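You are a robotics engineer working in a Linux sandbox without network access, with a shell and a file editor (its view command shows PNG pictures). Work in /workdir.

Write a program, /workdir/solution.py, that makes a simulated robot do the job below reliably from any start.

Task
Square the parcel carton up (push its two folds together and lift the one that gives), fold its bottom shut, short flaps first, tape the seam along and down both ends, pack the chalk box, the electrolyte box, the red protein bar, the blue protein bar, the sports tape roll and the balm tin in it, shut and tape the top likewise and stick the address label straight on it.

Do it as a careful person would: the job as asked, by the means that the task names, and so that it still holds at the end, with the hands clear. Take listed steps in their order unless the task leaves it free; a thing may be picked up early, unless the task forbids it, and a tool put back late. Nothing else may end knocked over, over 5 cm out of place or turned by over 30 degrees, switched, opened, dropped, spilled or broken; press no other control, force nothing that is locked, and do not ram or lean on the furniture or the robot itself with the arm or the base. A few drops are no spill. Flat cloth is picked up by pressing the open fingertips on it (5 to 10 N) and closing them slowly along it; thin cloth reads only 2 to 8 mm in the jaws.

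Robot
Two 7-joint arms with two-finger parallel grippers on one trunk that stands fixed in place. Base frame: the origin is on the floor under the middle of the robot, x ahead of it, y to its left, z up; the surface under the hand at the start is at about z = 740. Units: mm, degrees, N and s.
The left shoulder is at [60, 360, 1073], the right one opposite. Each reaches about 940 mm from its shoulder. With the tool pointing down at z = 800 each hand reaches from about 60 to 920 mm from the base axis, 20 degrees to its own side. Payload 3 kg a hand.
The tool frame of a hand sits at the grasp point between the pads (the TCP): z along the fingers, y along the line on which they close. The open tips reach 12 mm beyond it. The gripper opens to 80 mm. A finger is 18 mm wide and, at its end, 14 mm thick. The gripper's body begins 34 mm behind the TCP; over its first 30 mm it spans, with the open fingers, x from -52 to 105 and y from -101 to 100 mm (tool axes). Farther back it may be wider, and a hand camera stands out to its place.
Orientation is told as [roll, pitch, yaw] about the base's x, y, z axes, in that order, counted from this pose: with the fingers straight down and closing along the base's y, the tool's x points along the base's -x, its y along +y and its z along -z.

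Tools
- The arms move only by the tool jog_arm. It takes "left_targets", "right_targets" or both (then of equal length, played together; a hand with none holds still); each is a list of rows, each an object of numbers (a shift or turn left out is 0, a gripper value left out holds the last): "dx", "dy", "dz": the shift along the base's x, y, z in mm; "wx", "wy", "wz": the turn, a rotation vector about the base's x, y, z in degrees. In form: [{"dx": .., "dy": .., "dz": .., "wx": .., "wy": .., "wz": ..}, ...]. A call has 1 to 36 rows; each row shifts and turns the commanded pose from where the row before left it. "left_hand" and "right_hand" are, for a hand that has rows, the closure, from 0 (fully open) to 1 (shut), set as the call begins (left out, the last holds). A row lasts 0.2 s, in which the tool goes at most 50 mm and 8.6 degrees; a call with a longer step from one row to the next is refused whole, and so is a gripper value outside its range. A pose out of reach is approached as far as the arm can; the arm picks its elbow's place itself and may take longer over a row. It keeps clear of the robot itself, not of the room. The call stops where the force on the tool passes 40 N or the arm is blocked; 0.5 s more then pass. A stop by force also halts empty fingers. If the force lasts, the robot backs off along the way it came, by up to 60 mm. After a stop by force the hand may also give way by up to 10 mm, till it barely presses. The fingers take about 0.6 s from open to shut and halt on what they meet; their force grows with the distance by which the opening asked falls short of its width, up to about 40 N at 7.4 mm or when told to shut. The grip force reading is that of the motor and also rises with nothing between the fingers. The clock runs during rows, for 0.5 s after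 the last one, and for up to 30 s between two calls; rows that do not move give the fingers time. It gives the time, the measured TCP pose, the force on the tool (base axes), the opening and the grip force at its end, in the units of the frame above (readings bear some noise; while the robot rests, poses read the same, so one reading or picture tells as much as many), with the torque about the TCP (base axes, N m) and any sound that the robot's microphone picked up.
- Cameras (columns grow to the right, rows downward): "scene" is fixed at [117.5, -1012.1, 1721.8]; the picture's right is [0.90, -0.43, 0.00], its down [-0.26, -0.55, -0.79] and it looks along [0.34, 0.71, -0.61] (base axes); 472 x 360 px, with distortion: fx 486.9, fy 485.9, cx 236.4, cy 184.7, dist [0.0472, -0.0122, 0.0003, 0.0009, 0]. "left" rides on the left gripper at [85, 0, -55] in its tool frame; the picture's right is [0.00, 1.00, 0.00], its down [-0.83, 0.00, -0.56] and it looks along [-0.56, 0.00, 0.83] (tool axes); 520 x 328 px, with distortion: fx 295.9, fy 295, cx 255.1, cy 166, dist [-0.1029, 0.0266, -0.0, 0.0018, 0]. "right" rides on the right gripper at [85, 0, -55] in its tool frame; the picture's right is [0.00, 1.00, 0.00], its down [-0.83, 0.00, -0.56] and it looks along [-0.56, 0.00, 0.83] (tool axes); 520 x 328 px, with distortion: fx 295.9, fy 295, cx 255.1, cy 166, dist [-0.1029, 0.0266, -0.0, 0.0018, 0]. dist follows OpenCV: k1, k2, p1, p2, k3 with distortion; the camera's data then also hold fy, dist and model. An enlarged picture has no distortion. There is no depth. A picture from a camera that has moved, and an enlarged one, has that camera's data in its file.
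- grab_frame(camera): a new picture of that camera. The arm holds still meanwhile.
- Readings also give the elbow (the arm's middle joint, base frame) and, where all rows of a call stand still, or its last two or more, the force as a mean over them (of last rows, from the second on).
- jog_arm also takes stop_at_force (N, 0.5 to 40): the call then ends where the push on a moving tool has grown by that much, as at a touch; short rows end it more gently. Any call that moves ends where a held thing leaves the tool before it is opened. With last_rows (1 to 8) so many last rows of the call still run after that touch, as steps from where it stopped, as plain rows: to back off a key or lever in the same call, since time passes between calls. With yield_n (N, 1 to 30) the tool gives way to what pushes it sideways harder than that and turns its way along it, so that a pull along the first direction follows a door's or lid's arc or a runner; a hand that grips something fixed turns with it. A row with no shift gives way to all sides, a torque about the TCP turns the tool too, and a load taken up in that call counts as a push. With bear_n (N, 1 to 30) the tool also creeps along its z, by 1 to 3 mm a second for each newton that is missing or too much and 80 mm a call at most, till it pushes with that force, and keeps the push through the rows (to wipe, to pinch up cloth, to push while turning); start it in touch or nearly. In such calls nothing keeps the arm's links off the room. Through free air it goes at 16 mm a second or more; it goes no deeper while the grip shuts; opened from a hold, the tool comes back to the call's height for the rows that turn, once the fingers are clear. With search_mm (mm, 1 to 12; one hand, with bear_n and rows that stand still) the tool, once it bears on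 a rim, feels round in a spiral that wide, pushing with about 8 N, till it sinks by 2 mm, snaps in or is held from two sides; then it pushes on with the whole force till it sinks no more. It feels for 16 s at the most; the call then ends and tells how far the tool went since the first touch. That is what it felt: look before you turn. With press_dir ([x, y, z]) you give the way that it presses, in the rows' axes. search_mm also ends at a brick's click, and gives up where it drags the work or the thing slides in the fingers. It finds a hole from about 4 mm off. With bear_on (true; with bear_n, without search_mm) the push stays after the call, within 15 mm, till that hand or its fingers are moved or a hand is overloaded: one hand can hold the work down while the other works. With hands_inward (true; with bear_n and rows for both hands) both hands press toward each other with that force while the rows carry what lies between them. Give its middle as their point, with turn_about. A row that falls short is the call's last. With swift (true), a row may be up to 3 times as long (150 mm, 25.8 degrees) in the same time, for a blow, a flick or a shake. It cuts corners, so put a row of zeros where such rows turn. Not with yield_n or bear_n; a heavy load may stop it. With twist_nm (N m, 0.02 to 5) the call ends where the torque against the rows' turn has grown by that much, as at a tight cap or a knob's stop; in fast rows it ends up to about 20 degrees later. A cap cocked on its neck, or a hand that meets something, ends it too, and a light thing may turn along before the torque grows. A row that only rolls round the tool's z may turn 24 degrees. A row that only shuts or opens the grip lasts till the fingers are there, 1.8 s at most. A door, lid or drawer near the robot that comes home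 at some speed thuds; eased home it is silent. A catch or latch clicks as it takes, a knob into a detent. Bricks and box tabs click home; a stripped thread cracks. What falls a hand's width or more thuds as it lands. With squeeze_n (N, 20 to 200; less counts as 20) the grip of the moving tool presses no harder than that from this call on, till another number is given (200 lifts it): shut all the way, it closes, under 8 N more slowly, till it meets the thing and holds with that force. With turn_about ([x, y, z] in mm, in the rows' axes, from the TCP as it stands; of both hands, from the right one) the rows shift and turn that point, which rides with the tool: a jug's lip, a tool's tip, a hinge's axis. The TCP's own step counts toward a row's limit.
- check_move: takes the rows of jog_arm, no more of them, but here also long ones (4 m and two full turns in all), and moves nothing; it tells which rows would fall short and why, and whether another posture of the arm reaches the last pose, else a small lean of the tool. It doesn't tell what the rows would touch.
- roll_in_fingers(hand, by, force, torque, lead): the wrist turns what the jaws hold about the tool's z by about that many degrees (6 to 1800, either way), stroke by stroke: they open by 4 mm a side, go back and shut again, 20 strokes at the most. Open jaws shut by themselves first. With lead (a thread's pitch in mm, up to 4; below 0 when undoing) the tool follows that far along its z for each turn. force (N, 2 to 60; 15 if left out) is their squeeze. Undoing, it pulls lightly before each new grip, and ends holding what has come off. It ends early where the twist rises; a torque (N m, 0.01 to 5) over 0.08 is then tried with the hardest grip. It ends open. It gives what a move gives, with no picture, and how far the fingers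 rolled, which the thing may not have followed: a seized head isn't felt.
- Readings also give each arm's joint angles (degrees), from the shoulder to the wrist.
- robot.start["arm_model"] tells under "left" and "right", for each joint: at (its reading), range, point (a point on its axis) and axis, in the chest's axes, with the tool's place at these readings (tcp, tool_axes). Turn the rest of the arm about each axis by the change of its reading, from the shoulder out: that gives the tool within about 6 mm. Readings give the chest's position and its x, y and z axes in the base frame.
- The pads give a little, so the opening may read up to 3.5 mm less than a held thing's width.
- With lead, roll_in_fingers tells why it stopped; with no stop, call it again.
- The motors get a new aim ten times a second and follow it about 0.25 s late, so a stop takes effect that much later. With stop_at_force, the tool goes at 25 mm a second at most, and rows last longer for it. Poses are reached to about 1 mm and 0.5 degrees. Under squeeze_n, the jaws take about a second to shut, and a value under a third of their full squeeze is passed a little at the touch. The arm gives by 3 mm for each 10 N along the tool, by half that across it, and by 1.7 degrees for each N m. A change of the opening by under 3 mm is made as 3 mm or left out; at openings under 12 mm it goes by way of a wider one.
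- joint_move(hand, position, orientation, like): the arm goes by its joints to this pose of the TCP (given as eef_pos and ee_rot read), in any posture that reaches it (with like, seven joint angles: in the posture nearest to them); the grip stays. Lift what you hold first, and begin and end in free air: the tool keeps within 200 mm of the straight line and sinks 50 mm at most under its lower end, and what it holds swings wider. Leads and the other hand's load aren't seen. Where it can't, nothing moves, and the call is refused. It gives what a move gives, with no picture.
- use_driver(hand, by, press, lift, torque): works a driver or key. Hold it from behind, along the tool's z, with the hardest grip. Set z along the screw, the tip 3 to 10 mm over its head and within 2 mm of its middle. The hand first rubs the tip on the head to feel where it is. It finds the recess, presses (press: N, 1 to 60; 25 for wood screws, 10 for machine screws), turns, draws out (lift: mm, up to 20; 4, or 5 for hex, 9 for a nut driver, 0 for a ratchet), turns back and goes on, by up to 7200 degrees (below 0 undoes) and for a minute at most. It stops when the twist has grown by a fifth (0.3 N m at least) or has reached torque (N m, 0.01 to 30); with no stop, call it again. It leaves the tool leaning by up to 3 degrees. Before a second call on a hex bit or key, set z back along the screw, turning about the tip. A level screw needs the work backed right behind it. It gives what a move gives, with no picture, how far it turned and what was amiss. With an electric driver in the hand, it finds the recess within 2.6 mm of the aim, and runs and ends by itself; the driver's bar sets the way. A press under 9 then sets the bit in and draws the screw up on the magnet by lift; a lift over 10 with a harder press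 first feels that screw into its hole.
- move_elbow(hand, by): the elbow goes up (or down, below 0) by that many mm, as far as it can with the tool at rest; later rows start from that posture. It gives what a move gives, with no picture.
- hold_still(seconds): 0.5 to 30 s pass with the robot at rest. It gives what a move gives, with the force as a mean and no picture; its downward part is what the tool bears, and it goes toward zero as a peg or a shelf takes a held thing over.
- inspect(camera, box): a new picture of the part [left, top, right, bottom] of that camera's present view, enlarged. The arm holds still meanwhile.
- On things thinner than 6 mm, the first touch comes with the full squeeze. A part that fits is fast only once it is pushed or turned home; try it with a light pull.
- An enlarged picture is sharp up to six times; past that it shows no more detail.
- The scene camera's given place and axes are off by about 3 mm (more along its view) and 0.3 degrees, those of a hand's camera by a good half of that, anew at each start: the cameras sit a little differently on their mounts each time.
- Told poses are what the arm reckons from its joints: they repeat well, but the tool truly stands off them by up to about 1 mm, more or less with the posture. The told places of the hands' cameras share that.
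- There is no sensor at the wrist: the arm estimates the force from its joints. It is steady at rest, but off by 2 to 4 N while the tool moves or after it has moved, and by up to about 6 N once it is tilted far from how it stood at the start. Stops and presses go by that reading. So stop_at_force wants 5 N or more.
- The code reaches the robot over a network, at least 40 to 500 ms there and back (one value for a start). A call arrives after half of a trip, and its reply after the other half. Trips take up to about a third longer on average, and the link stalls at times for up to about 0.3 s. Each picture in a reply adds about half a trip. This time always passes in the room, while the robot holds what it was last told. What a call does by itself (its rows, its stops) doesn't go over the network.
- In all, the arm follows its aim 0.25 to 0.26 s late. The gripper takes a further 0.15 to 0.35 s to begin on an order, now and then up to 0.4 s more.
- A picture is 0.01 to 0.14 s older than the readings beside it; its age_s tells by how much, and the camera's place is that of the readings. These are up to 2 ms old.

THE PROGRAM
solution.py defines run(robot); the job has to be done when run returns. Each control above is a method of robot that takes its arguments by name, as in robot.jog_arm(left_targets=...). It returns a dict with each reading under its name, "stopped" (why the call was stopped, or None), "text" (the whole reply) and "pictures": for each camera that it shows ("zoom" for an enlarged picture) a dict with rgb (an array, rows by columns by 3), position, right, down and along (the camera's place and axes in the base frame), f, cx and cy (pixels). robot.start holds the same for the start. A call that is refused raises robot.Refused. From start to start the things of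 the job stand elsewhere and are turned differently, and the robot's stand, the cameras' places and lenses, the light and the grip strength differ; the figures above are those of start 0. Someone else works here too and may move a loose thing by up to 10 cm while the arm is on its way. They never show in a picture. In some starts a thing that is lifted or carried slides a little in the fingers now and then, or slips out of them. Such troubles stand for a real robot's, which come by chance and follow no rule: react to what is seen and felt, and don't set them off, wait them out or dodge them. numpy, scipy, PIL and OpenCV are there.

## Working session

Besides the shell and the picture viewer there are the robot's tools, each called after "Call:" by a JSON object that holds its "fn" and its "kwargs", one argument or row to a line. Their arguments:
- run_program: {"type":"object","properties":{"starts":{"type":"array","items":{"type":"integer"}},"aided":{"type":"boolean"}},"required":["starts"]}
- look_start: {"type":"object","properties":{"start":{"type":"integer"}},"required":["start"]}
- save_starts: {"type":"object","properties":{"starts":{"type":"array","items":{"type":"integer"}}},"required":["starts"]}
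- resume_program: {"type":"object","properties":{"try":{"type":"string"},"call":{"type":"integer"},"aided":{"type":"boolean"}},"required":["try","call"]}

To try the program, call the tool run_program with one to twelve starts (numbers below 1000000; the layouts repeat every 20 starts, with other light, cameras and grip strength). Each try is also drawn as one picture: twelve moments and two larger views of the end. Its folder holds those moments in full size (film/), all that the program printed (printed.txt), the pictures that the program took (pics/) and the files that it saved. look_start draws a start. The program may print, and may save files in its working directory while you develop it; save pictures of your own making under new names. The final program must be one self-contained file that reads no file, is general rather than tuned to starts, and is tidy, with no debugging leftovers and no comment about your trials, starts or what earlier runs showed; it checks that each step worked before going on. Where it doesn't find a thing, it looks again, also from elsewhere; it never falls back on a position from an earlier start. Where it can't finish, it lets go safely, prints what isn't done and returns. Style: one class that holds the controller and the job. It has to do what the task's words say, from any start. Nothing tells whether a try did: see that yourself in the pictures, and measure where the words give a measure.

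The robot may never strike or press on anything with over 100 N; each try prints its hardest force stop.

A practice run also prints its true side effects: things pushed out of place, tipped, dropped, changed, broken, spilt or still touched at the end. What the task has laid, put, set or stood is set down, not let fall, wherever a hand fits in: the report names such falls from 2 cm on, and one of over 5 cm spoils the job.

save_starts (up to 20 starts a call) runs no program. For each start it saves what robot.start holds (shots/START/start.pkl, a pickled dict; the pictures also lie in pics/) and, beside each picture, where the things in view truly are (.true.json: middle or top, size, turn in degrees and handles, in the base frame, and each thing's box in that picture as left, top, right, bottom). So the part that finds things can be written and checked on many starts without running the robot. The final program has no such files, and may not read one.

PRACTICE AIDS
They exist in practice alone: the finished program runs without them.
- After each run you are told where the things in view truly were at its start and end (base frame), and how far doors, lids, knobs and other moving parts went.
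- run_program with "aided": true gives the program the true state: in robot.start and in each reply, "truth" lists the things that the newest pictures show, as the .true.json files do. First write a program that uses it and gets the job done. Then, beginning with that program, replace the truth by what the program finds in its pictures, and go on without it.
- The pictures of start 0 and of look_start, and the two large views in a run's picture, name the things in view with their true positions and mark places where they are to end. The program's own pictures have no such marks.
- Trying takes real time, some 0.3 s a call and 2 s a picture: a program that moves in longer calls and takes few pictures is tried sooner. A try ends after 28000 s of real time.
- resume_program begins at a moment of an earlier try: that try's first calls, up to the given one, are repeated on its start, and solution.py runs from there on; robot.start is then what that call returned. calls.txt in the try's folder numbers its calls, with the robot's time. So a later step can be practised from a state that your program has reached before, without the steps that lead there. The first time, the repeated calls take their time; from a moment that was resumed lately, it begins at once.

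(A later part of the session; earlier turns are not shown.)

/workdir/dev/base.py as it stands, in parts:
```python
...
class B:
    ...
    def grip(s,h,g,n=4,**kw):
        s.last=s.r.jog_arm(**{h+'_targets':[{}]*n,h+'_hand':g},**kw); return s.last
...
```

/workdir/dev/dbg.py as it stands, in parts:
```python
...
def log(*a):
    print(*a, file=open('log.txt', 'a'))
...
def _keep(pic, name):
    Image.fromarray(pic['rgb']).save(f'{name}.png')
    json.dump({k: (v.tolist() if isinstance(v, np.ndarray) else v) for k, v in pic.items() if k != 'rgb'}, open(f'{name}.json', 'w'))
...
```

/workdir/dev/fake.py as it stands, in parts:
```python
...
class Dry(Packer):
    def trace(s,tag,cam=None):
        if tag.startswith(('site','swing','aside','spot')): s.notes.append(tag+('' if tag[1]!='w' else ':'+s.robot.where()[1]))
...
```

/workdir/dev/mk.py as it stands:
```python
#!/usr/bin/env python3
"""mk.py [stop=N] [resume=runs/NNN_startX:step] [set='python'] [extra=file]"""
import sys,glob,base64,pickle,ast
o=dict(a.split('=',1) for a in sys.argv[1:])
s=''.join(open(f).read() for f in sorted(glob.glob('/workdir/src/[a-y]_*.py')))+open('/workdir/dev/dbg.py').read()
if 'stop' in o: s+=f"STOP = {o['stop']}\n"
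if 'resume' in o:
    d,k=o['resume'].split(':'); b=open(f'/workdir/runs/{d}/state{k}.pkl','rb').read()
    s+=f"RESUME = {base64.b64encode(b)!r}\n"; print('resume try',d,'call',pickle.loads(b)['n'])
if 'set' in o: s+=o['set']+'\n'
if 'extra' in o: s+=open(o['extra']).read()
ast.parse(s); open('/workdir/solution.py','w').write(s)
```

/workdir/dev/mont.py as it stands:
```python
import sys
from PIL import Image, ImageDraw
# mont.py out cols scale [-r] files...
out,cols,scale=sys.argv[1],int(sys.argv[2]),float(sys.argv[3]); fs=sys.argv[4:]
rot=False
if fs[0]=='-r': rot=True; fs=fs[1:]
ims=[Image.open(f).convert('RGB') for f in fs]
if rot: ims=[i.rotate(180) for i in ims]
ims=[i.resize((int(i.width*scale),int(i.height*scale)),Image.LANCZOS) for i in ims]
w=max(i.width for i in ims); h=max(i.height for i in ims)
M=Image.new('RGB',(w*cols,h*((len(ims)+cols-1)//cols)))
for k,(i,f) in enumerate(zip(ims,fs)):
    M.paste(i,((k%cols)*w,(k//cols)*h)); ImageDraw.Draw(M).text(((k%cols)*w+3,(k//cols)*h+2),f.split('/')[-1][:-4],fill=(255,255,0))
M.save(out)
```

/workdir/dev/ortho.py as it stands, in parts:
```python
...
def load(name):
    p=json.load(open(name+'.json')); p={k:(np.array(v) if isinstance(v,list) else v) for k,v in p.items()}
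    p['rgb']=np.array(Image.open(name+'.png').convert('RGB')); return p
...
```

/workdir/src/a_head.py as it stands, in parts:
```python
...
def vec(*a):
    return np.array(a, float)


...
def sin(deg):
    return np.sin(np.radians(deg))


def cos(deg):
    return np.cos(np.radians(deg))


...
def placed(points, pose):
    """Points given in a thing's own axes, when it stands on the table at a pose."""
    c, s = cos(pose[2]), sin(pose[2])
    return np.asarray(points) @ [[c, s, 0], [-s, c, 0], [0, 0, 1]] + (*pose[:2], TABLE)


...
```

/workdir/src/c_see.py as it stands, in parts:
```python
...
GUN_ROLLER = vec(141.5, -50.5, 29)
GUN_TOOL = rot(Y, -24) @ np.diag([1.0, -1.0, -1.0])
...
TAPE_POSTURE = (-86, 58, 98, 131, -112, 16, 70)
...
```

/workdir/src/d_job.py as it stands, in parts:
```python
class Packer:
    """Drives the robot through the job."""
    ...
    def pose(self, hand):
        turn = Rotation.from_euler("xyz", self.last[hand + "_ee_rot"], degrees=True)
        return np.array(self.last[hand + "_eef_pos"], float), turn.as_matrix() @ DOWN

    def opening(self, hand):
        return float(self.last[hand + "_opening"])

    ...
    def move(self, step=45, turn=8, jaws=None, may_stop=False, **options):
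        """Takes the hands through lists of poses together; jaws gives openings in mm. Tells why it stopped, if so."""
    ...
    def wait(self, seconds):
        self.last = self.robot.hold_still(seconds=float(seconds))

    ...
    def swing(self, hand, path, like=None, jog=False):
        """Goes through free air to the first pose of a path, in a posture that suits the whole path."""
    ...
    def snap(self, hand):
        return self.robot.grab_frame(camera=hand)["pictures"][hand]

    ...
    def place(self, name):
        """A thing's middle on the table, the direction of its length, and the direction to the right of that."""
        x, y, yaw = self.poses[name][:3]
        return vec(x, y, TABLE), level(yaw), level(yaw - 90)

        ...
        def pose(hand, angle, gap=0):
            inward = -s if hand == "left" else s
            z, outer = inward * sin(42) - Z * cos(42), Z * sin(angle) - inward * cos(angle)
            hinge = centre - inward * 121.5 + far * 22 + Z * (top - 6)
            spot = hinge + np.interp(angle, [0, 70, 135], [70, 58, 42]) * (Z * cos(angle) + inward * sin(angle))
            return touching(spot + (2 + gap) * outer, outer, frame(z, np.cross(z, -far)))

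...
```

View /tmp/m.png

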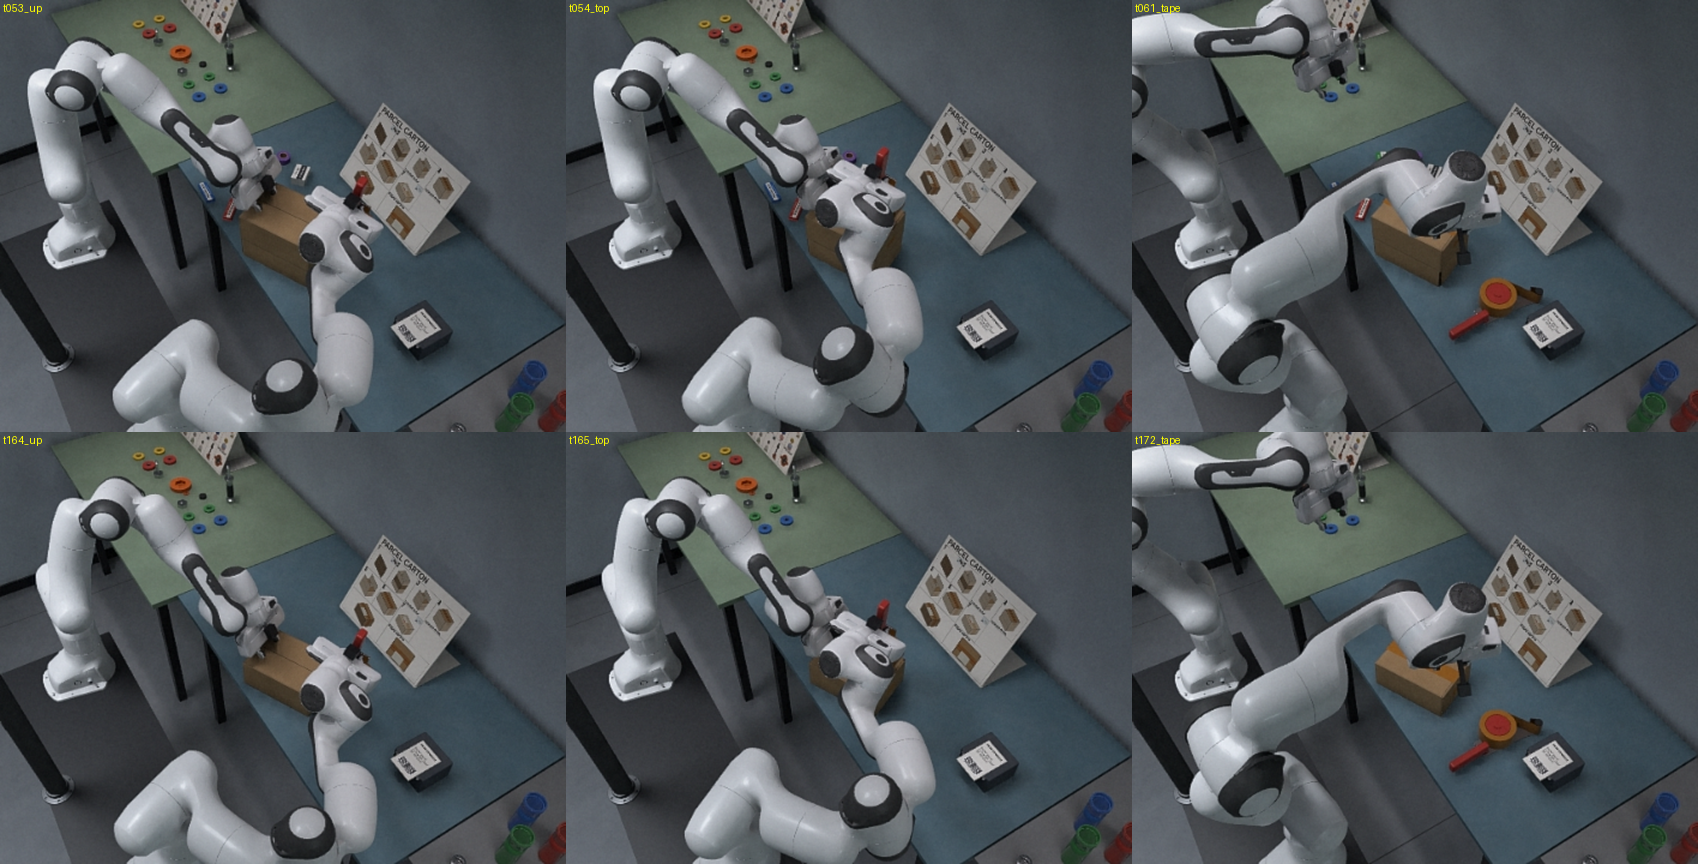

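```bash
cd /workdir && python3 - <<'E'
from PIL import Image
a=Image.open('runs/082_start42/s060_carton.png'); b=Image.open('runs/082_start42/s171_carton.png')
W,H=a.size
m=Image.new('RGB',(W,H)); m.paste(a.crop((0,0,W,H//2)),(0,0)); m.paste(b.crop((0,0,W,H//2)),(0,H//2)); m=m.resize((int(W*1.6),int(H*1.6)),Image.LANCZOS); m.save('/tmp/m.png')
E
```

```text
(no output)
```

View /tmp/m.png

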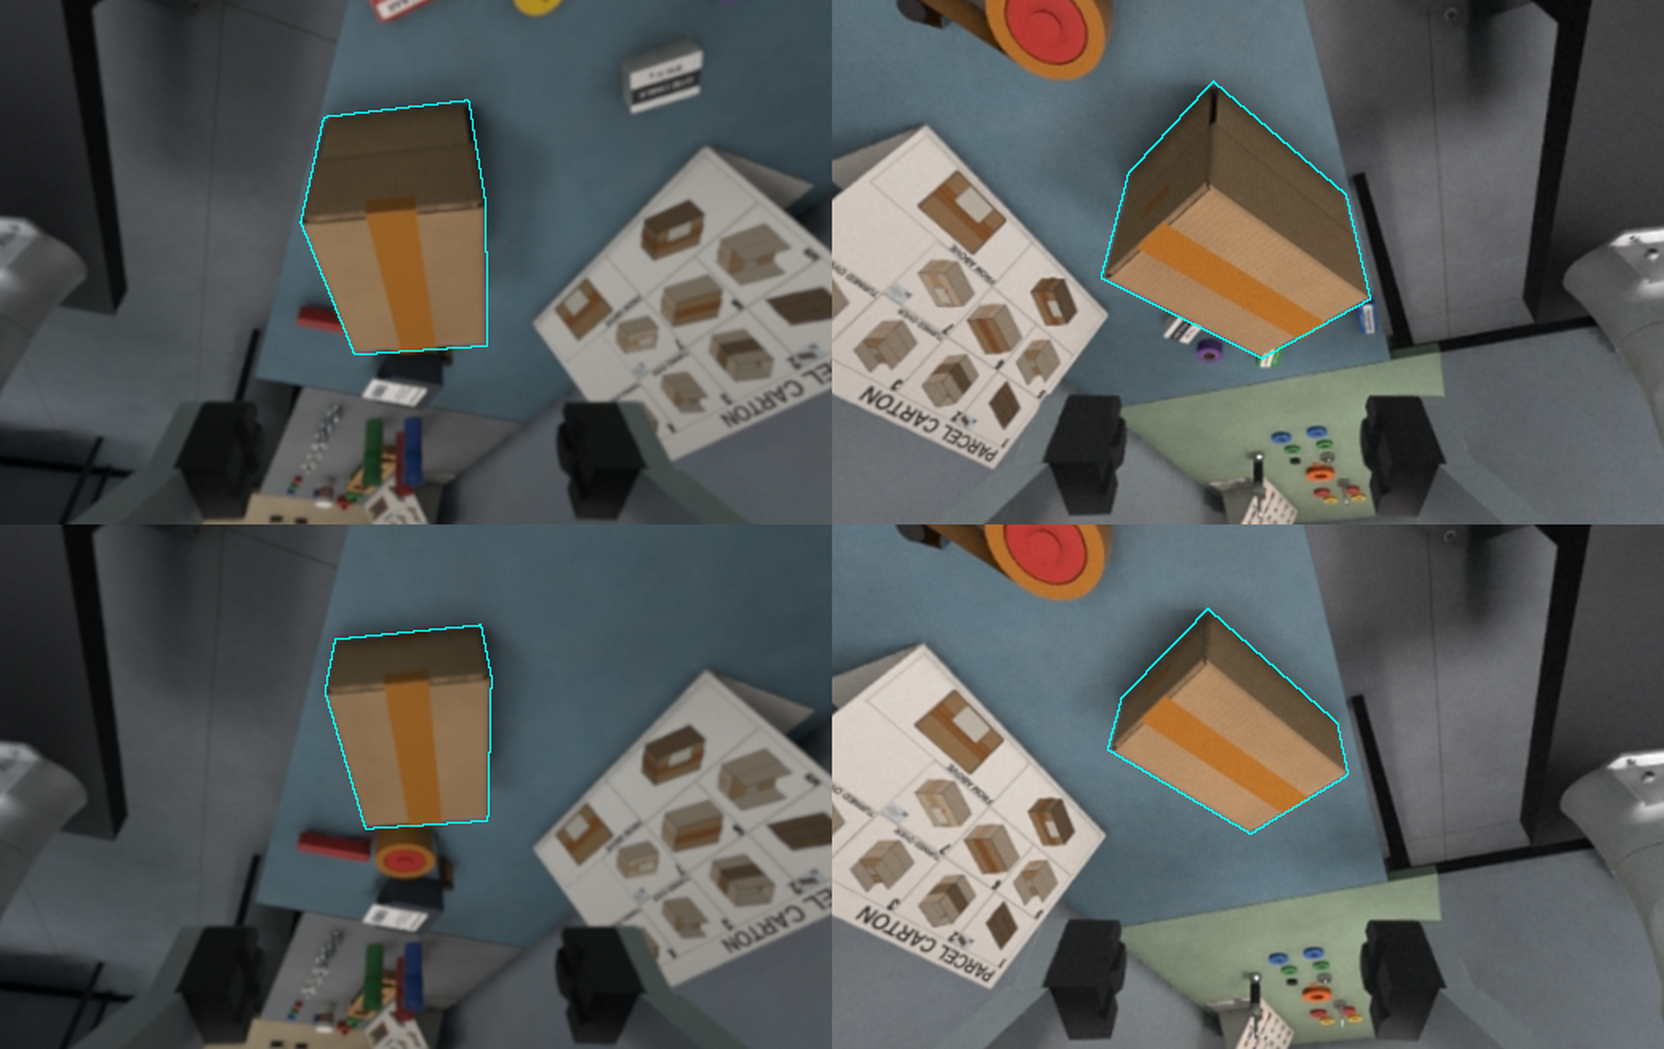

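View /workdir/runs/082_start42/film.png

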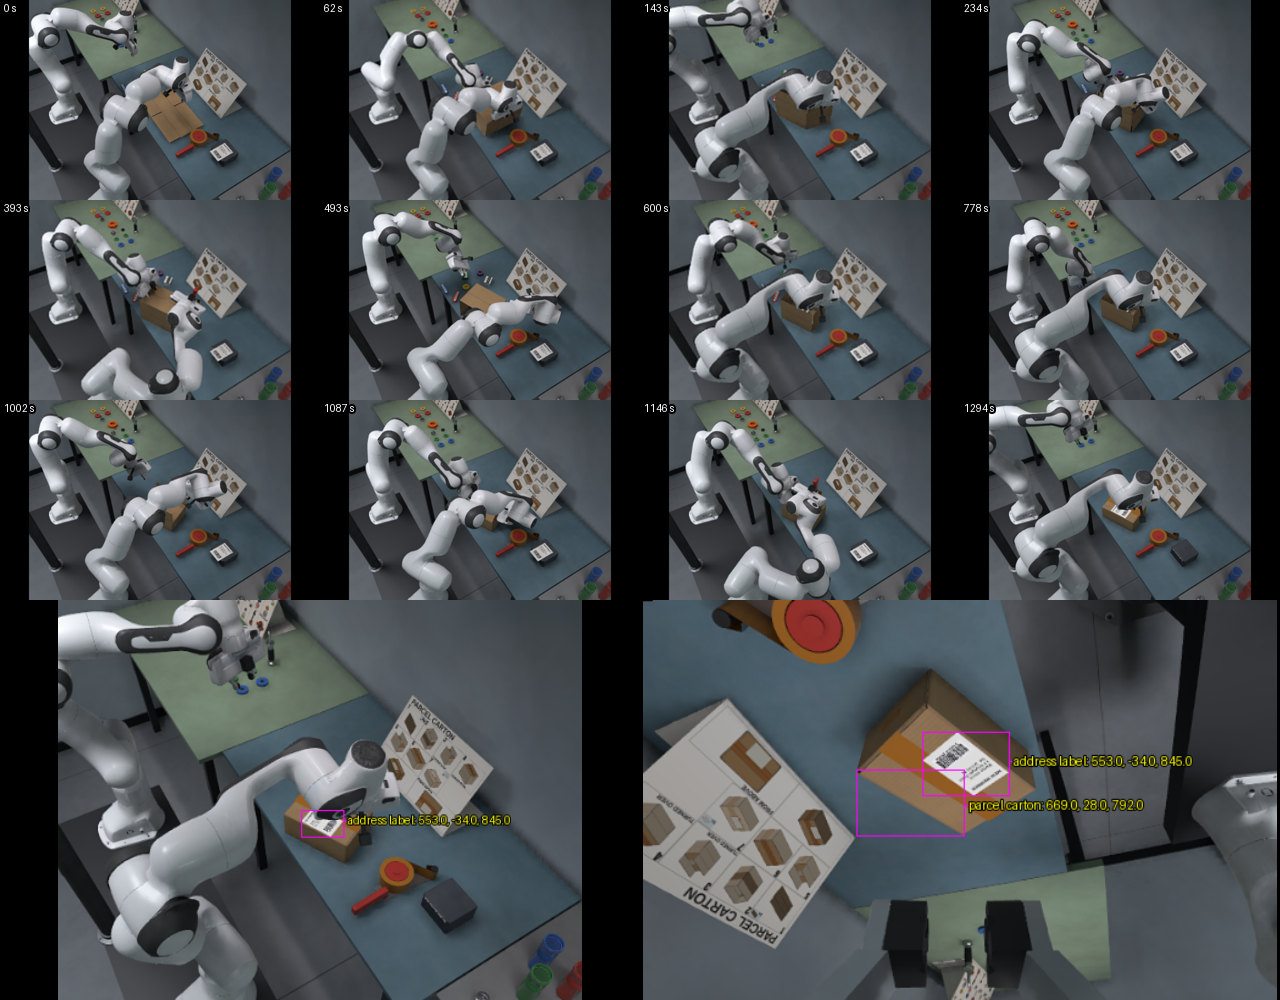

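```bash
cd /workdir; for s in 40 44 47 48 53; do echo "=== $s"; awk '/== tape the/{p=1} /== turn|== stick/{p=0} p' runs/082_start$s/log.txt | cut -c1-210 | sed 's/\[[-0-9, ]*\] -*[0-9.]* [0-9]* //' ; done
```

```text
=== 40
== tape the bottom step 5 #161 t358
45   see SHUT189 q0.99 [545, 13, 117] err 0.9 -0.3 -0.2 
46   see tape gun q0.99 [628, -262, -17] err 1.1 -0.3 0.1 
47   see tape gun q0.96 [629, -263, -17] err 2.0 -0.7 0.3 
48 lifted aside 0 #177 t384  L [-2,-1,15] o64.6 m31 R [0,-2,-5] T[0.15,0.17,-0.04] o22.0 m32
49 inhand 0.63 [0.9 0.9 0.4] #183 t394  L [-1,-1,14] o64.7 m31 R [0,1,-4] T[-0.13,-0.12,0.0] o22.0 m35
50 wall 4 #185 t399  L [-1,-2,14] o64.7 m31 R [2,-3,-3] T[-0.72,-0.37,0.07] o22.0 m24 rip
51 up #187 t401  L [-1,-1,14] o64.7 m31 R [1,0,-4] T[-0.77,-0.38,-0.26] o22.1 m27 rip
52 top #190 t408  L [-1,-1,14] o64.7 m31 R [1,2,-3] T[-0.16,0.07,-0.01] o22.0 m34 snap
53 brace #197 t420  L [-4,0,22] o66.0 m54 R [1,1,-1] T[0.03,-0.07,-0.15] o22.0 m33 rip
54 end #198 t424  L [-2,0,21] o66.0 m54 R [-2,4,2] T[-0.06,0.15,-0.38] o21.8 m45 rip, rip
55 corner #199 t427  L [-2,0,21] o66.0 m54 R [-2,7,-4] T[0.67,0.15,-0.39] o22.2 m42 rip
56 down #200 t429  L [-3,0,22] o66.0 m54 R [-1,4,-2] T[0.58,0.25,0.01] o22.2 m40 rip
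57 cut #201 t431  L [-2,0,22] o66.0 m54 R [-3,4,-4] T[0.42,0.2,-0.25] o22.4 m38 snap
   STOPPED #204 joint_move stopped (left hand): the arm was blocked (hand on something outside); the commanded pose is now the measured one
TROUBLE seal:1149 swing:681 _tj2:1537 Trouble('stopped (left hand): the arm was blocked (hand on something outside); the commanded pose is now the measured one')
58 trouble #205 t438  L [-1,-5,4] o66.0 m53 R [2,-1,-3] T[0.22,0.16,0.09] o22.0 m52 rip
     left [588, 98, 944] [-27, 46, 57, 96, -8, 79, -122]
     right [522, 106, 1114] [-32, 45, 95, 122, -112, 59, 51]
59   see HALF189 q0.98 [554, -8, 118, 88, 98] err 5.0 -11.4 0.9 
60   see SHUT189 q0.99 [555, -5, 117] err 0.6 1.0 -0.4 
61   see tape gun q0.99 [628, -262, -16] err 1.3 -0.5 0.7 
62   see tape gun q0.98 [629, -263, -16] err 2.3 -0.7 1.0 
63 lifted aside -8 #247 t511  L [-1,-1,14] o65.9 m34 R [2,0,-4] T[0.01,0.24,-0.03] o22.0 m32 rip, snap
64 inhand 0.64 [ 14.3 -17.6  -1. ] #253 t521  L [-2,-2,14] o65.9 m34 R [1,1,-4] T[-0.12,-0.12,-0.01] o22.0 m39
65 wall 4 #255 t526  L [-2,-1,14] o65.9 m34 R [3,-3,-4] T[-0.67,-0.48,0.05] o22.1 m26 rip
66 up #257 t528  L [-2,-1,14] o65.9 m34 R [2,-4,-4] T[-0.69,-0.43,0.13] o22.2 m29 rip
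67 top #260 t534  L [-1,-2,14] o65.9 m34 R [-1,0,0] T[0.17,-0.09,-0.14] o22.0 m34 rip, rip
68 brace #267 t547  L [-4,1,19] o65.9 m51 R [2,2,0] T[0.05,0.05,-0.22] o22.0 m34
69 end #268 t551  L [-3,1,22] o65.9 m51 R [0,3,0] T[0.16,0.1,-0.29] o21.8 m47 rip, rip, rip
70 corner #269 t554  L [-2,1,21] o65.9 m51 R [-1,6,-2] T[0.62,0.37,-0.26] o22.1 m43 rip
71 down #270 t556  L [-2,1,21] o65.9 m51 R [-2,6,-2] T[0.56,0.28,-0.37] o22.1 m41 rip
72 cut #271 t558  L [-3,0,21] o65.9 m51 R [0,6,-4] T[0.37,0.05,-0.32] o22.2 m38 snap
73   see SHUT189 q0.98 [555, -7, 118] err -0.1 -1.3 0.7 
74 tape [0.97 0.92 0.97 0.02] #291 t592  L [0,-2,-1] o66.0 m43 R [1,-2,0] T[0.21,0.07,0.07] o52.0 m43 rip, snap
=== 44
== tape the bottom step 5 #185 t355
50   see SHUT189 q0.99 [512, -23, 116] err -0.5 2.5 -1.0 
51   see tape gun q0.99 [584, -325, -17] err 0.2 0.2 0.4 
52   see tape gun q0.99 [584, -325, -17] err 0.1 0.1 0.4 
53   see tape gun q0.98 [586, -325, -16] err 1.5 -0.5 0.5 
54 lifted aside 0 #204 t379  L [-1,1,15] o65.2 m29 R [1,1,-4] T[-0.01,0.26,0.08] o22.0 m23
55 inhand 0.89 [0.  1.4 0.6] #210 t388  L [0,2,14] o65.2 m29 R [5,0,-2] T[-0.03,0.25,0.22] o22.0 m36
56 wall 4 #212 t392  L [0,2,15] o65.2 m29 R [4,-2,-1] T[-0.73,-0.21,-0.15] o22.0 m24 rip
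57 up #214 t394  L [0,2,14] o65.2 m29 R [4,-3,-2] T[-0.69,-0.13,0.02] o22.3 m27 rip
58 top #217 t400  L [1,1,14] o65.2 m29 R [2,-1,-3] T[0.08,0.1,0.23] o22.0 m31 snap
59 brace #224 t410  L [-2,3,22] o66.1 m55 R [2,0,-1] T[-0.03,0.33,0.04] o22.0 m32 rip
60 end #225 t414  L [-2,3,21] o66.1 m55 R [1,0,-2] T[0.22,0.27,-0.04] o22.0 m46 snap, rip, rip
61 corner #226 t416  L [-2,3,22] o66.1 m54 R [1,4,-3] T[0.82,0.49,0.09] o22.0 m48 rip
62 down #227 t418  L [-1,3,22] o66.1 m54 R [1,3,-2] T[0.62,0.42,0.31] o22.0 m45
63 cut #228 t420  L [-1,3,22] o66.1 m54 R [1,3,-3] T[0.63,0.62,-0.15] o22.3 m32 rip, snap
64   see SHUT189 q0.97 [512, -23, 117] err -0.3 0.8 -0.0 
65 tape [0.83 0.92 0.12 0.19] #252 t455  L [0,-1,0] o66.4 m39 R [0,-1,2] T[0.07,-0.02,-0.14] o51.9 m39
=== 47
== tape the bottom step 5 #185 t389
52   see SHUT189 q0.98 [484, -37, 117] err 0.5 -1.3 -0.1 
53   see tape gun q0.99 [681, -499, 0] err 1.3 0.6 0.7 
54   see tape gun q0.98 [682, -499, 0] err 2.4 0.6 0.9 
55 lifted aside 0 #201 t413  L [0,0,14] o65.1 m25 R [0,2,-6] T[-0.38,0.13,-0.02] o21.9 m45
56 inhand 0.78 [0.7 1.5 0.4] #205 t421  L [0,1,14] o65.1 m25 R [-1,0,-7] T[-0.39,-0.2,0.13] o21.9 m37
57 wall 4 #207 t425  L [0,1,14] o65.1 m25 R [-2,-1,-5] T[-0.75,-0.41,0.1] o21.9 m24
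58 wall 7 #208 t426  L [0,1,13] o65.1 m25 R [-1,-2,-5] T[-1.09,-0.67,0.07] o21.9 m25 rip
59 up #210 t429  L [-1,2,14] o65.1 m25 R [0,-4,-6] T[-1.29,-0.51,0.13] o21.9 m28 rip
60 top #213 t434  L [0,0,13] o65.1 m25 R [-1,1,-6] T[-0.31,-0.23,0.12] o21.9 m27 snap
61 brace #220 t447  L [-3,6,19] o65.6 m55 R [-1,2,-4] T[-0.27,-0.1,0.15] o21.9 m27 rip
62 end #221 t451  L [-1,5,19] o65.6 m55 R [-3,2,0] T[-0.42,0.06,0.21] o21.9 m43 rip, rip, rip
63 corner #222 t454  L [0,3,19] o65.6 m55 R [-4,7,-3] T[0.43,0.34,0.07] o22.1 m44 rip
64 down #223 t456  L [0,3,19] o65.6 m55 R [-3,7,-3] T[0.19,0.29,0.18] o22.1 m41 rip
65 cut #224 t458  L [0,2,19] o65.6 m55 R [-4,6,-4] T[0.23,0.58,0.02] o22.1 m27 snap
   STOPPED #228 joint_move stopped (left hand): the arm was blocked (hand on something outside); the commanded pose is now the measured one
TROUBLE seal:1149 swing:681 _tj2:1537 Trouble('stopped (left hand): the arm was blocked (hand on something outside); the commanded pose is now the measured one')
66 trouble #229 t466  L [-2,2,2] o66.2 m55 R [0,2,-5] T[-0.39,-0.08,0.06] o21.9 m51
     left [528, 53, 944] [-31, 44, 64, 107, -8, 71, -115]
     right [440, 112, 1188] [-41, 20, 111, 123, -92, 69, 17]
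   refused joint_move it found no way there; nothing moved
   refused joint_move it found no way there; nothing moved
   refused joint_move it found no way there; nothing moved
   STOPPED #237 joint_move stopped (left hand): the arm was blocked; the commanded pose is now the measured one
   refused joint_move it found no way there; nothing moved
   refused joint_move it found no way there; nothing moved
67   see HALF189 q0.89 [490, -37, 119, 90, 90] err 3.0 -1.6 1.2 
68   see SHUT189 q0.96 [471, -23, 98] err -19.1 10.8 -19.8 
Traceback (most recent call last):
  File "solution.py", line 1561, in run
    try: b.run()
         ~~~~~^^
  File "solution.py", line 543, in run
    if not any(self.attempt(what, step) for _ in range(4)):
           ~~~^^^^^^^^^^^^^^^^^^^^^^^^^^^^^^^^^^^^^^^^^^^^
  File "solution.py", line 543, in <genexpr>
    if not any(self.attempt(what, step) for _ in range(4)):
               ~~~~~~~~~~~~^^^^^^^^^^^^
  File "solution.py", line 550, in attempt
    step()
    ~~~~^^
  File "solution.py", line 1144, in seal
    self.take_gun()
    ~~~~~~~~~~~~~^^
  File "solution.py", line 1176, in take_gun
    aside = max((0, 8, -8, 16, -16, 23), key=lambda a: min(6, self.hand_room(grasp(a), 80, "tape gun")))
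  File "solution.py", line 1176, in <lambda>
    aside = max((0, 8, -8, 16, -16, 23), key=lambda a: min(6, self.hand_room(grasp(a), 80, "tape gun")))
                                                                             ~~~~~^^^
  File "solution.py", line 1174, in grasp
    return placed(GUN_GRIP + Y * aside, self.poses["tape gun"]), rot(Z, self.poses["tape gun"][2]) @ GUN_TOOL
                                        ~~~~~~~~~~^^^^^^^^^^^^
KeyError: 'tape gun'

=== 48
== tape the bottom step 5 #161 t354
45   see SHUT189 q0.98 [580, -27, 117] err 0.8 -0.9 -0.4 
46   see tape gun q0.99 [681, -311, 1] err 0.8 0.6 0.7 
47   see tape gun q0.98 [681, -312, 1] err 0.7 0.2 0.8 
48 lifted aside 0 #177 t379  L [2,-1,12] o66.0 m39 R [0,-2,-6] T[0.03,0.4,-0.02] o22.1 m41
49 inhand 0.75 [2.1 1.  0.8] #183 t388  L [2,0,12] o66.1 m39 R [0,0,-6] T[-0.18,0.12,0.27] o22.1 m40
50 wall 4 #185 t393  L [2,0,12] o66.1 m39 R [2,-5,-6] T[-0.55,-0.2,0.23] o22.1 m28
51 wall 7 #186 t394  L [1,0,12] o66.1 m39 R [3,-7,-5] T[-0.77,-0.3,0.44] o22.1 m28 rip
52 up #188 t396  L [0,1,13] o66.1 m39 R [3,-6,-8] T[-0.7,-0.46,0.38] o22.1 m33 rip
53 top #191 t402  L [2,0,12] o66.1 m39 R [1,-2,-1] T[0.2,0.32,0.39] o22.1 m35 rip, rip
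54 brace #198 t413  L [-1,3,16] o66.9 m47 R [0,0,0] T[0.23,0.24,0.24] o22.1 m35
55 end #199 t417  L [0,2,15] o66.9 m47 R [-1,0,0] T[-0.14,0.25,0.3] o21.9 m46 rip, rip
56 corner #200 t420  L [1,1,15] o66.9 m47 R [-3,3,-5] T[0.72,0.52,0.1] o22.1 m43 rip, rip
57 down #201 t422  L [1,1,15] o66.9 m47 R [-3,3,-5] T[0.68,0.7,0.1] o22.1 m40 rip
58 cut #202 t424  L [2,1,15] o66.9 m47 R [-2,2,-7] T[0.28,0.33,0.42] o22.1 m37 snap
59   see SHUT189 q0.97 [583, -25, 118] err 2.9 1.1 0.6 
60 tape [0.97 0.92 0.97 0.02] #222 t459  L [2,0,0] o66.8 m48 R [-1,0,-2] T[-0.03,-0.11,0.08] o52.0 m48 rip, snap
=== 53
```

```bash
cd /workdir && python3 - <<'E'
from PIL import Image
fs=['runs/082_start40/s073_carton.png','runs/082_start44/s064_carton.png','runs/082_start48/s059_carton.png']
ims=[Image.open(f) for f in fs]
W,H=ims[0].size
m=Image.new('RGB',(W,H//2*3))
for k,a in enumerate(ims): m.paste(a.crop((0,0,W,H//2)),(0,k*H//2))
m=m.resize((int(W*1.4),int(H//2*3*1.4)),Image.LANCZOS); m.save('/tmp/m.png')
E
```

```text
(no output)
```

View /tmp/m.png

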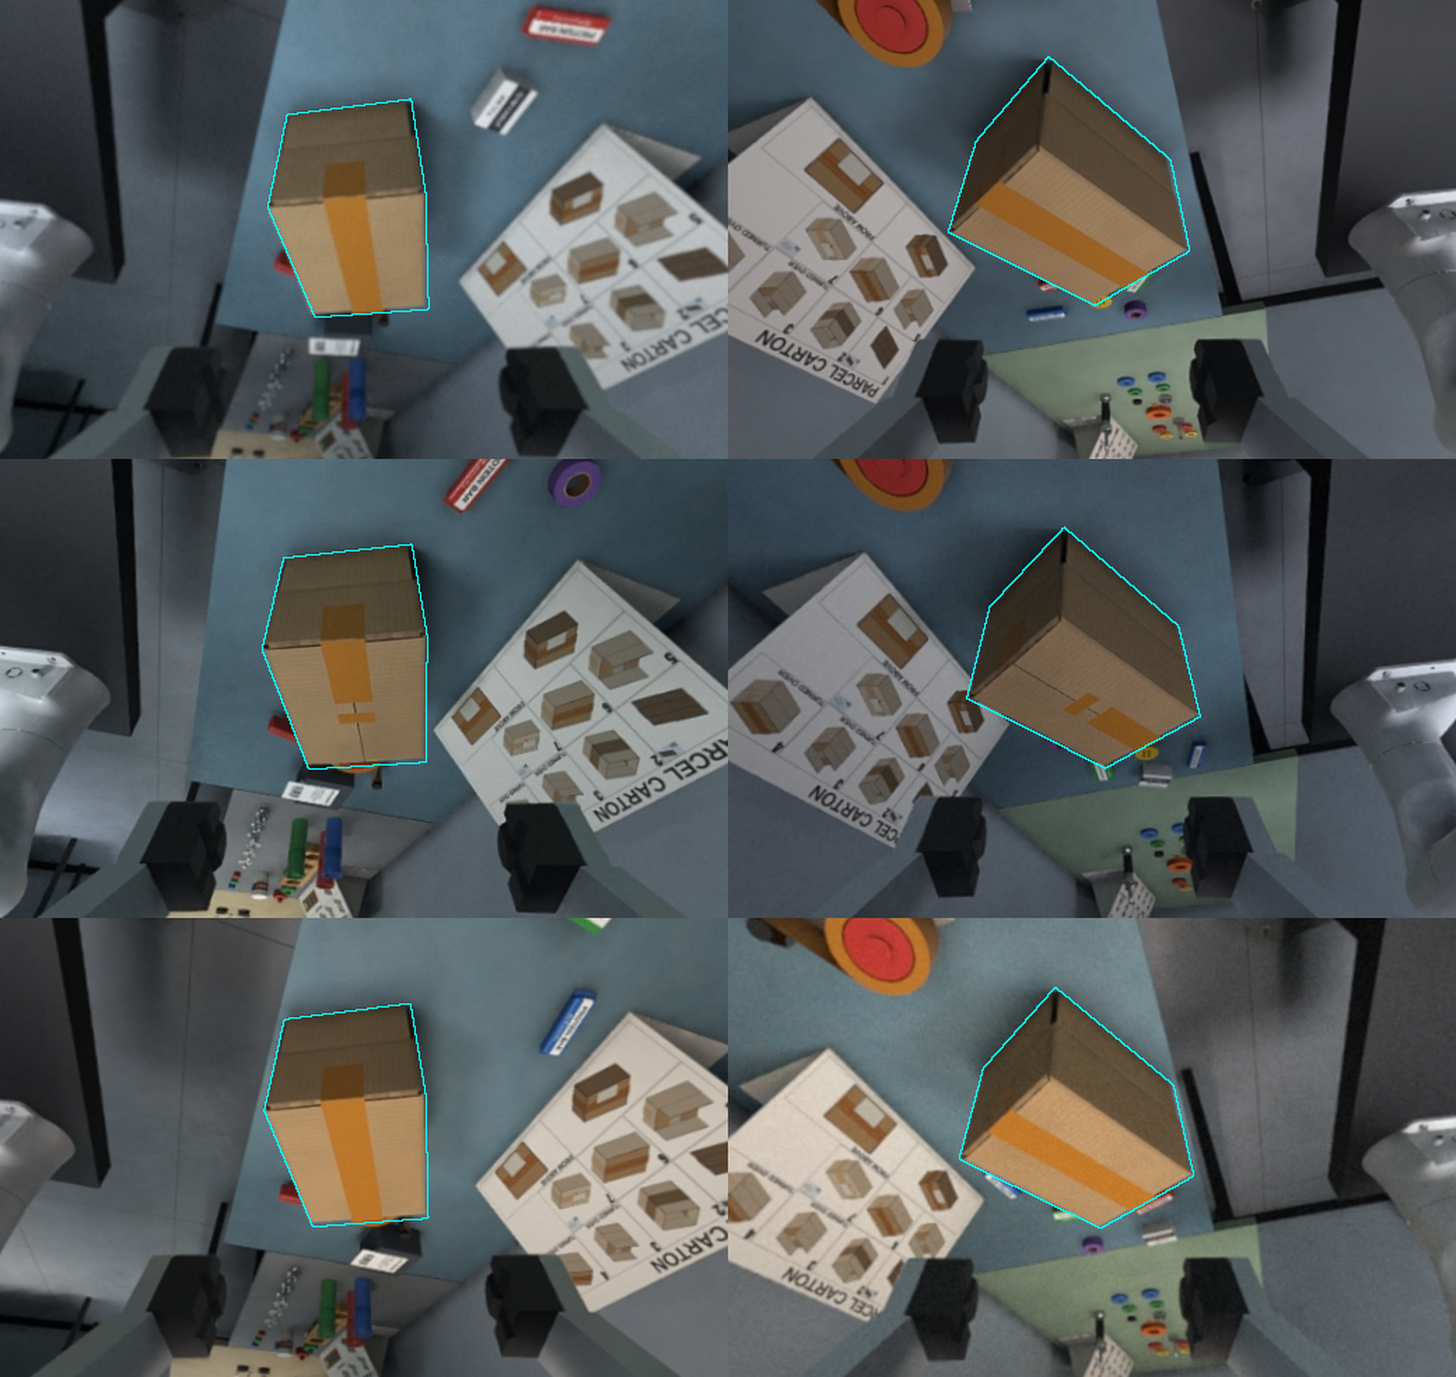

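```bash
cd /workdir && sed -n 172,192p runs/082_start42/calls.txt | cut -c1-260; grep -l "grasp_force\|grip" runs/*/log.txt runs/*/printed.txt 2>/dev/null | head; python3 - <<'E'
import pickle
d=pickle.load(open('shots/0/start.pkl','rb')); print(d['text'][:1500])
E
```

```text
172 367.6 s grab_frame
173 369.0 s jog_arm
174 370.8 s jog_arm
175 373.4 s jog_arm
176 375.5 s jog_arm
177 377.7 s jog_arm
178 379.7 s joint_move
179 383.6 s joint_move
180 385.7 s joint_move
181 386.7 s jog_arm
182 387.0 s grab_frame
183 387.6 s grab_frame
184 389.7 s jog_arm
185 391.5 s jog_arm
186 392.5 s jog_arm
187 393.5 s jog_arm
188 395.7 s jog_arm
189 396.0 s grab_frame
190 399.0 s jog_arm
191 401.4 s jog_arm
192 401.7 s grab_frame
runs/011_start19/log.txt
runs/013_start19/log.txt
runs/027_start2/log.txt
runs/038_start2/log.txt
runs/043_start2/log.txt
runs/061_start24/log.txt
runs/064_start24/log.txt
runs/073_start24/log.txt
runs/081_start22/log.txt
runs/081_start24/log.txt
clock: 0.0
left_eef_pos: [503.9, 349.6, 1001.4]
left_ee_rot: [0.1, -0.1, -0.1]
left_wrist_force: [0.0, 0.0, 0.0]
left_ft_torque: [0.0, 0.0, 0.0]
left_opening: 80.0
left_grasp_force: 0.0
left_joint angles: [1.3, -12.4, 0.1, 143.6, -0.1, 48.7, 1.3]
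left_elbow: [73.1, 359.9, 1398.8]
right_eef_pos: [481.1, -63.1, 1034.0]
right_ee_rot: [-0.1, 0.1, 0.0]
right_wrist_force: [0.0, 0.0, 0.0]
right_ft_torque: [0.0, 0.0, 0.0]
right_opening: 80.0
right_grasp_force: 0.0
right_joint angles: [30.8, -3.1, 4.3, 128.0, 0.3, 55.3, 35.0]
right_elbow: [112.9, -321.0, 1393.0]
chest position: [-0.0, -0.0, 1073.2]
chest axes: [[1.0, 0.0004, 0.0], [-0.0004, 1.0, 0.0], [0.0, 0.0, 1.0]]
```

```bash
cd /workdir && ls runs/060_start20 runs/060_start22 | head -40; python3 dev/mont.py /tmp/m.png 3 1.1 runs/082_start42/t049_inhand.png runs/082_start42/s047_tape.png runs/082_start42/s046_tape.png
```

```text
runs/060_start20:
calls.txt
film
film.png
flat.json
flat.png
items.json
items.png
pics
printed.txt
scene.json
scene.png
solution.py
tools.json
tools.png
truth.json

runs/060_start22:
calls.txt
film
film.png
flat.json
flat.png
items.json
items.png
pics
printed.txt
scene.json
scene.png
solution.py
tools.json
tools.png
truth.json
```

View /tmp/m.png

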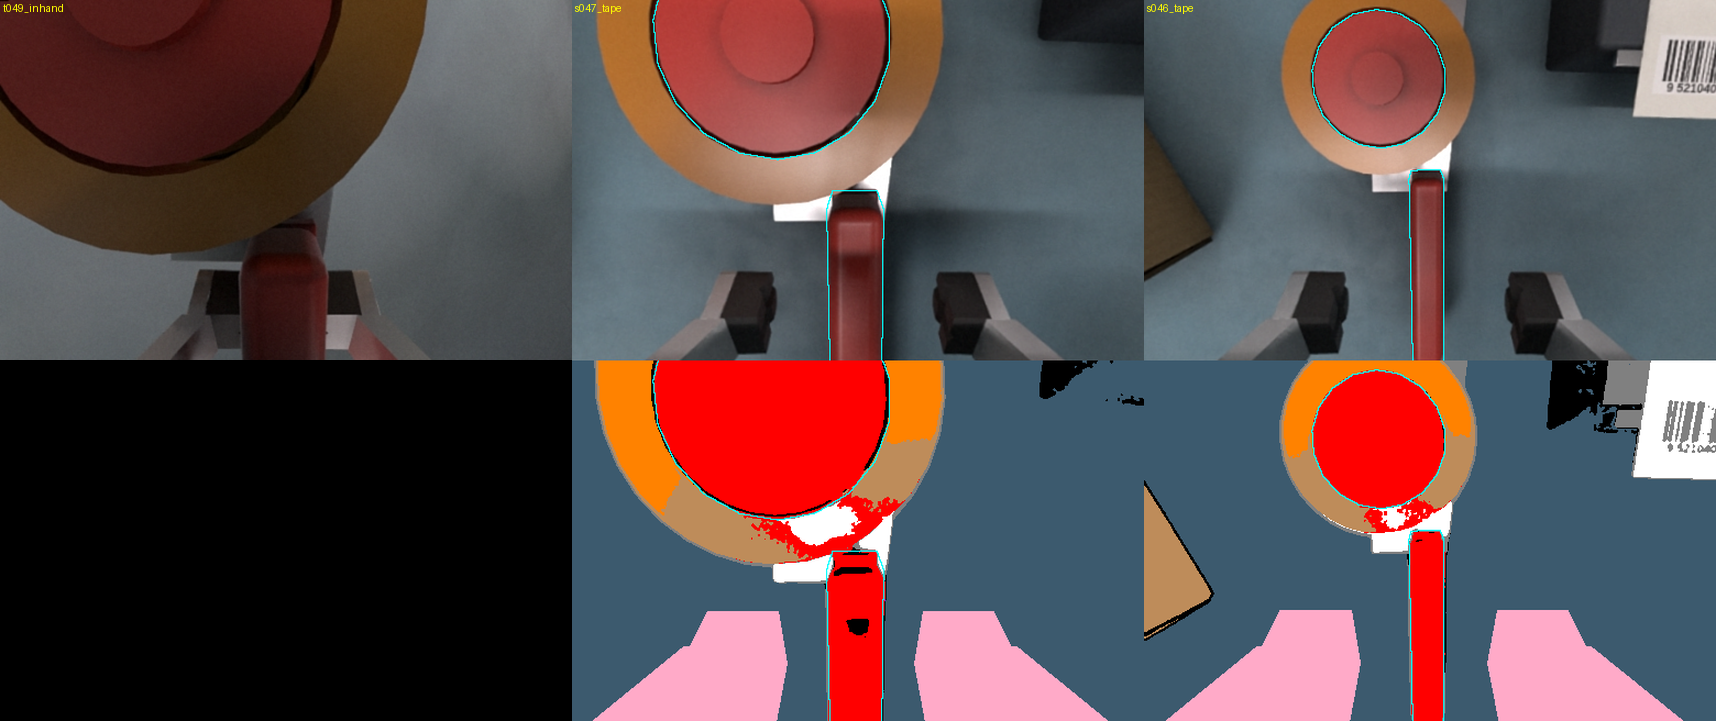

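```bash
cd /workdir && mkdir -p old/src10 && cp src/*.py old/src10/ && cat > dev/x1.py <<'E'
PICS = False
def tape(self, top):
    centre, s, far = self.place("carton")
    load = self.loads["right"]
    def gun(along, height, slant):
        u, v = s * sin(slant) - Z * cos(slant), -s * cos(slant) - Z * sin(slant)
        tool = np.column_stack([u, v, np.cross(u, v)]) @ GUN_TOOL
        return centre + s * along + Z * (top + height) - tool @ roller, tool
    def roll(step, *stations, **k):
        poses = []
        for station in stations:
            n = int(np.ceil(max(abs(vec(*station) - at) / (step, step, 3)))) or 1
            poses += [gun(*p) for p in np.linspace(at, station, n + 1)[1:]]
            at[:] = station
        self.move(right=poses, **k)
        note()
    def note():
        p, R = self.pose('right'); r = p + R @ roller - centre - Z * top
        F = np.array(self.last['right_wrist_force']); T = np.array(self.last['right_ft_torque'])
        log(at.round(1), 'meas %.1f %.1f' % (r @ s, r[2]), 'Fs %.1f Fz %.1f T %.2f' % (F @ s, F[2], T @ far), 'o', self.opening('right'), 'g', self.last['right_grasp_force'], 't%.1f' % self.last['clock'], self.robot.heard); self.robot.heard = []
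    wall = 123.3 + 12
    at = vec(-wall - 40, 60, 12)
    roller = (placed(GUN_ROLLER, load.seat) - load.grip[0]) @ load.grip[1]
    self.swing("right", [gun(*at), gun(-wall, -48, 12), gun(-wall, 12, 12), gun(0, 12, 0), gun(wall, 12, -48), gun(wall, -48, -50), gun(wall + 10, -48, -30)], TAPE_POSTURE)
    roll(30, (-wall - 40, -78, 12), (-wall - 10, -78, 12))
    for depth in (-5, 0, 3, 6, 9, 12, 15, 20, 25, 30, 35):
        roll(3, (-wall + depth, -78, 12))
    log(self.last['text'])
    for k in range(3):
        self.wait(2); note()
    for h in (-70, -62, -54):
        roll(4, (-wall + 35, h, 12))
    for h, d in ((-46, 30), (-38, 25), (-30, 20), (-22, 15), (-14, 10)):
        roll(4, (-wall + d, h, 12))
    roll(4, (-wall + 8, 0, 12), (-wall + 10, 9, 12), (-wall + 16, 11, 12), (-wall + 26, 12, 12))
    for h in (11, 10, 9, 8, 7): roll(3, (-wall + 26, h, 12))
    for a in (-90, -70, -50):
        roll(10, (a, 7, 12), bear_n=6, press_dir=[0, 0, -1]); log(self.last['text'][:300])
    roll(10, (-50, 60, 12)); roll(20, (-200, 100, 12))
    self.trace('x'); _keep(self.snap('right'), 'r');  _keep(self.robot.grab_frame(camera='scene')['pictures']['scene'], 's')
    raise Stop
Packer.tape = tape
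E
python3 dev/mk.py resume=082_start42:5 extra=dev/x1.py
```

```text
resume try 082_start42 call 161
```

Call:
{"fn": "resume_program", "kwargs": {
  "try": "082_start42",
  "call": 161,
  "aided": true
}}

```text
start 42: the program ran to its end; ended at 436 s after 56 calls; force stops 0; side effects: starter back bottom is still touched; starter front bottom is still touched; parcel gun is still touched; picture: runs/083_start42/film.png
truly, at the start (base frame, mm): parcel carton middle [638.0, 65.0, 742.0], turned -90.0 degrees; chalk box middle [781.0, 230.0, 757.0], turned -137.0 degrees; parcel carton inside top [593.0, 65.0, 828.0], turned -90.0 degrees; electrolyte box middle [664.0, 394.0, 753.0], turned -116.0 degrees; red protein bar middle [500.0, 233.0, 749.0], turned -135.0 degrees; blue protein bar middle [462.0, 345.0, 749.0], turned 85.0 degrees; sports tape roll middle [777.0, 352.0, 752.0], turned -139.0 degrees; balm tin middle [608.0, 276.0, 751.0], turned 174.0 degrees; address label middle [713.0, -465.0, 815.0], turned -90.0 degrees; parcel carton back wall middle [638.0, -105.0, 752.0], turned to 178.0 degrees (shut 90.0, open 0.0); parcel carton back bottom flap middle [544.0, -105.0, 752.0], turned to 0.0 degrees (shut 90.0, open 0.0); parcel carton back top flap middle [732.0, -105.0, 752.0], turned to 0.0 degrees (shut 90.0, open 0.0); red tape gun middle [637.0, -306.0, 769.0], turned 2.0 degrees; parcel carton front bottom flap middle [544.0, 65.0, 742.0], turned to 0.0 degrees (shut 90.0, open 0.0); parcel carton left wall middle [638.0, 100.0, 749.0], turned to 2.0 degrees (shut 90.0, open 0.0); parcel carton front top flap middle [732.0, 65.0, 742.0], turned to 0.0 degrees (shut 90.0, open 0.0)
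truly, at the end (base frame, mm): parcel carton middle [500.0, -54.0, 876.0], turned -63.0 degrees; chalk box middle [782.0, 242.0, 757.0], turned -139.0 degrees; parcel carton inside top [577.0, -15.0, 921.0], turned -63.0 degrees; red protein bar middle [500.0, 233.0, 749.0], turned -135.0 degrees; blue protein bar middle [462.0, 345.0, 749.0], turned 85.0 degrees; sports tape roll middle [777.0, 352.0, 752.0], turned -139.0 degrees; address label middle [713.0, -465.0, 815.0], turned -90.0 degrees; parcel carton left bottom flap middle [542.0, 56.0, 923.0], turned to 90.0 degrees (shut 90.0, open 0.0); parcel carton left wall middle [522.0, 94.0, 876.0], turned to 89.9 degrees (shut 90.0, open 0.0); red tape gun middle [699.0, -266.0, 1163.0], turned 125.0 degrees; parcel carton back bottom flap middle [616.0, 5.0, 927.0], turned to 90.3 degrees (shut 90.0, open 0.0); parcel carton front bottom flap middle [538.0, -34.0, 927.0], turned to 90.3 degrees (shut 90.0, open 0.0); parcel carton right bottom flap middle [613.0, -85.0, 923.0], turned to 90.0 degrees (shut 90.0, open 0.0); parcel carton front top flap middle [501.0, -54.0, 783.0], turned to 1.2 degrees (shut 90.0, open 0.0); parcel carton right wall middle [633.0, -123.0, 876.0], turned to 89.9 degrees (shut 90.0, open 0.0); parcel carton right top flap middle [633.0, -123.0, 787.0], turned to -0.0 degrees (shut 90.0, open 0.0)
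truly, parts that move: parcel carton back wall turns from 90 (shut) to 0 (open) degrees: 178 at the start, 47.1 to 178 on the way, 90.1 at the end; parcel carton back bottom flap turns from 90 (shut) to 0 (open) degrees: 0 at the start, -1.9 to 90.3 on the way, 90.3 at the end; parcel carton back top flap turns from 90 (shut) to 0 (open) degrees: 0 at the start, -0.1 to 1.5 on the way, 0.9 at the end; parcel carton front bottom flap turns from 90 (shut) to 0 (open) degrees: 0 at the start, -2.1 to 90.3 on the way, 90.3 at the end; parcel carton left wall turns from 90 (shut) to 0 (open) degrees: 2 at the start, 2 to 132.9 on the way, 89.9 at the end; parcel carton front top flap turns from 90 (shut) to 0 (open) degrees: 0 at the start, 0 to 1.5 on the way, 1.2 at the end; parcel carton left top flap turns from 90 (shut) to 0 (open) degrees: 0 at the start, 0 to 0 on the way, -0 at the end; parcel carton left bottom flap turns from 90 (shut) to 0 (open) degrees: 0 at the start, -0.2 to 120.2 on the way, 90 at the end
```

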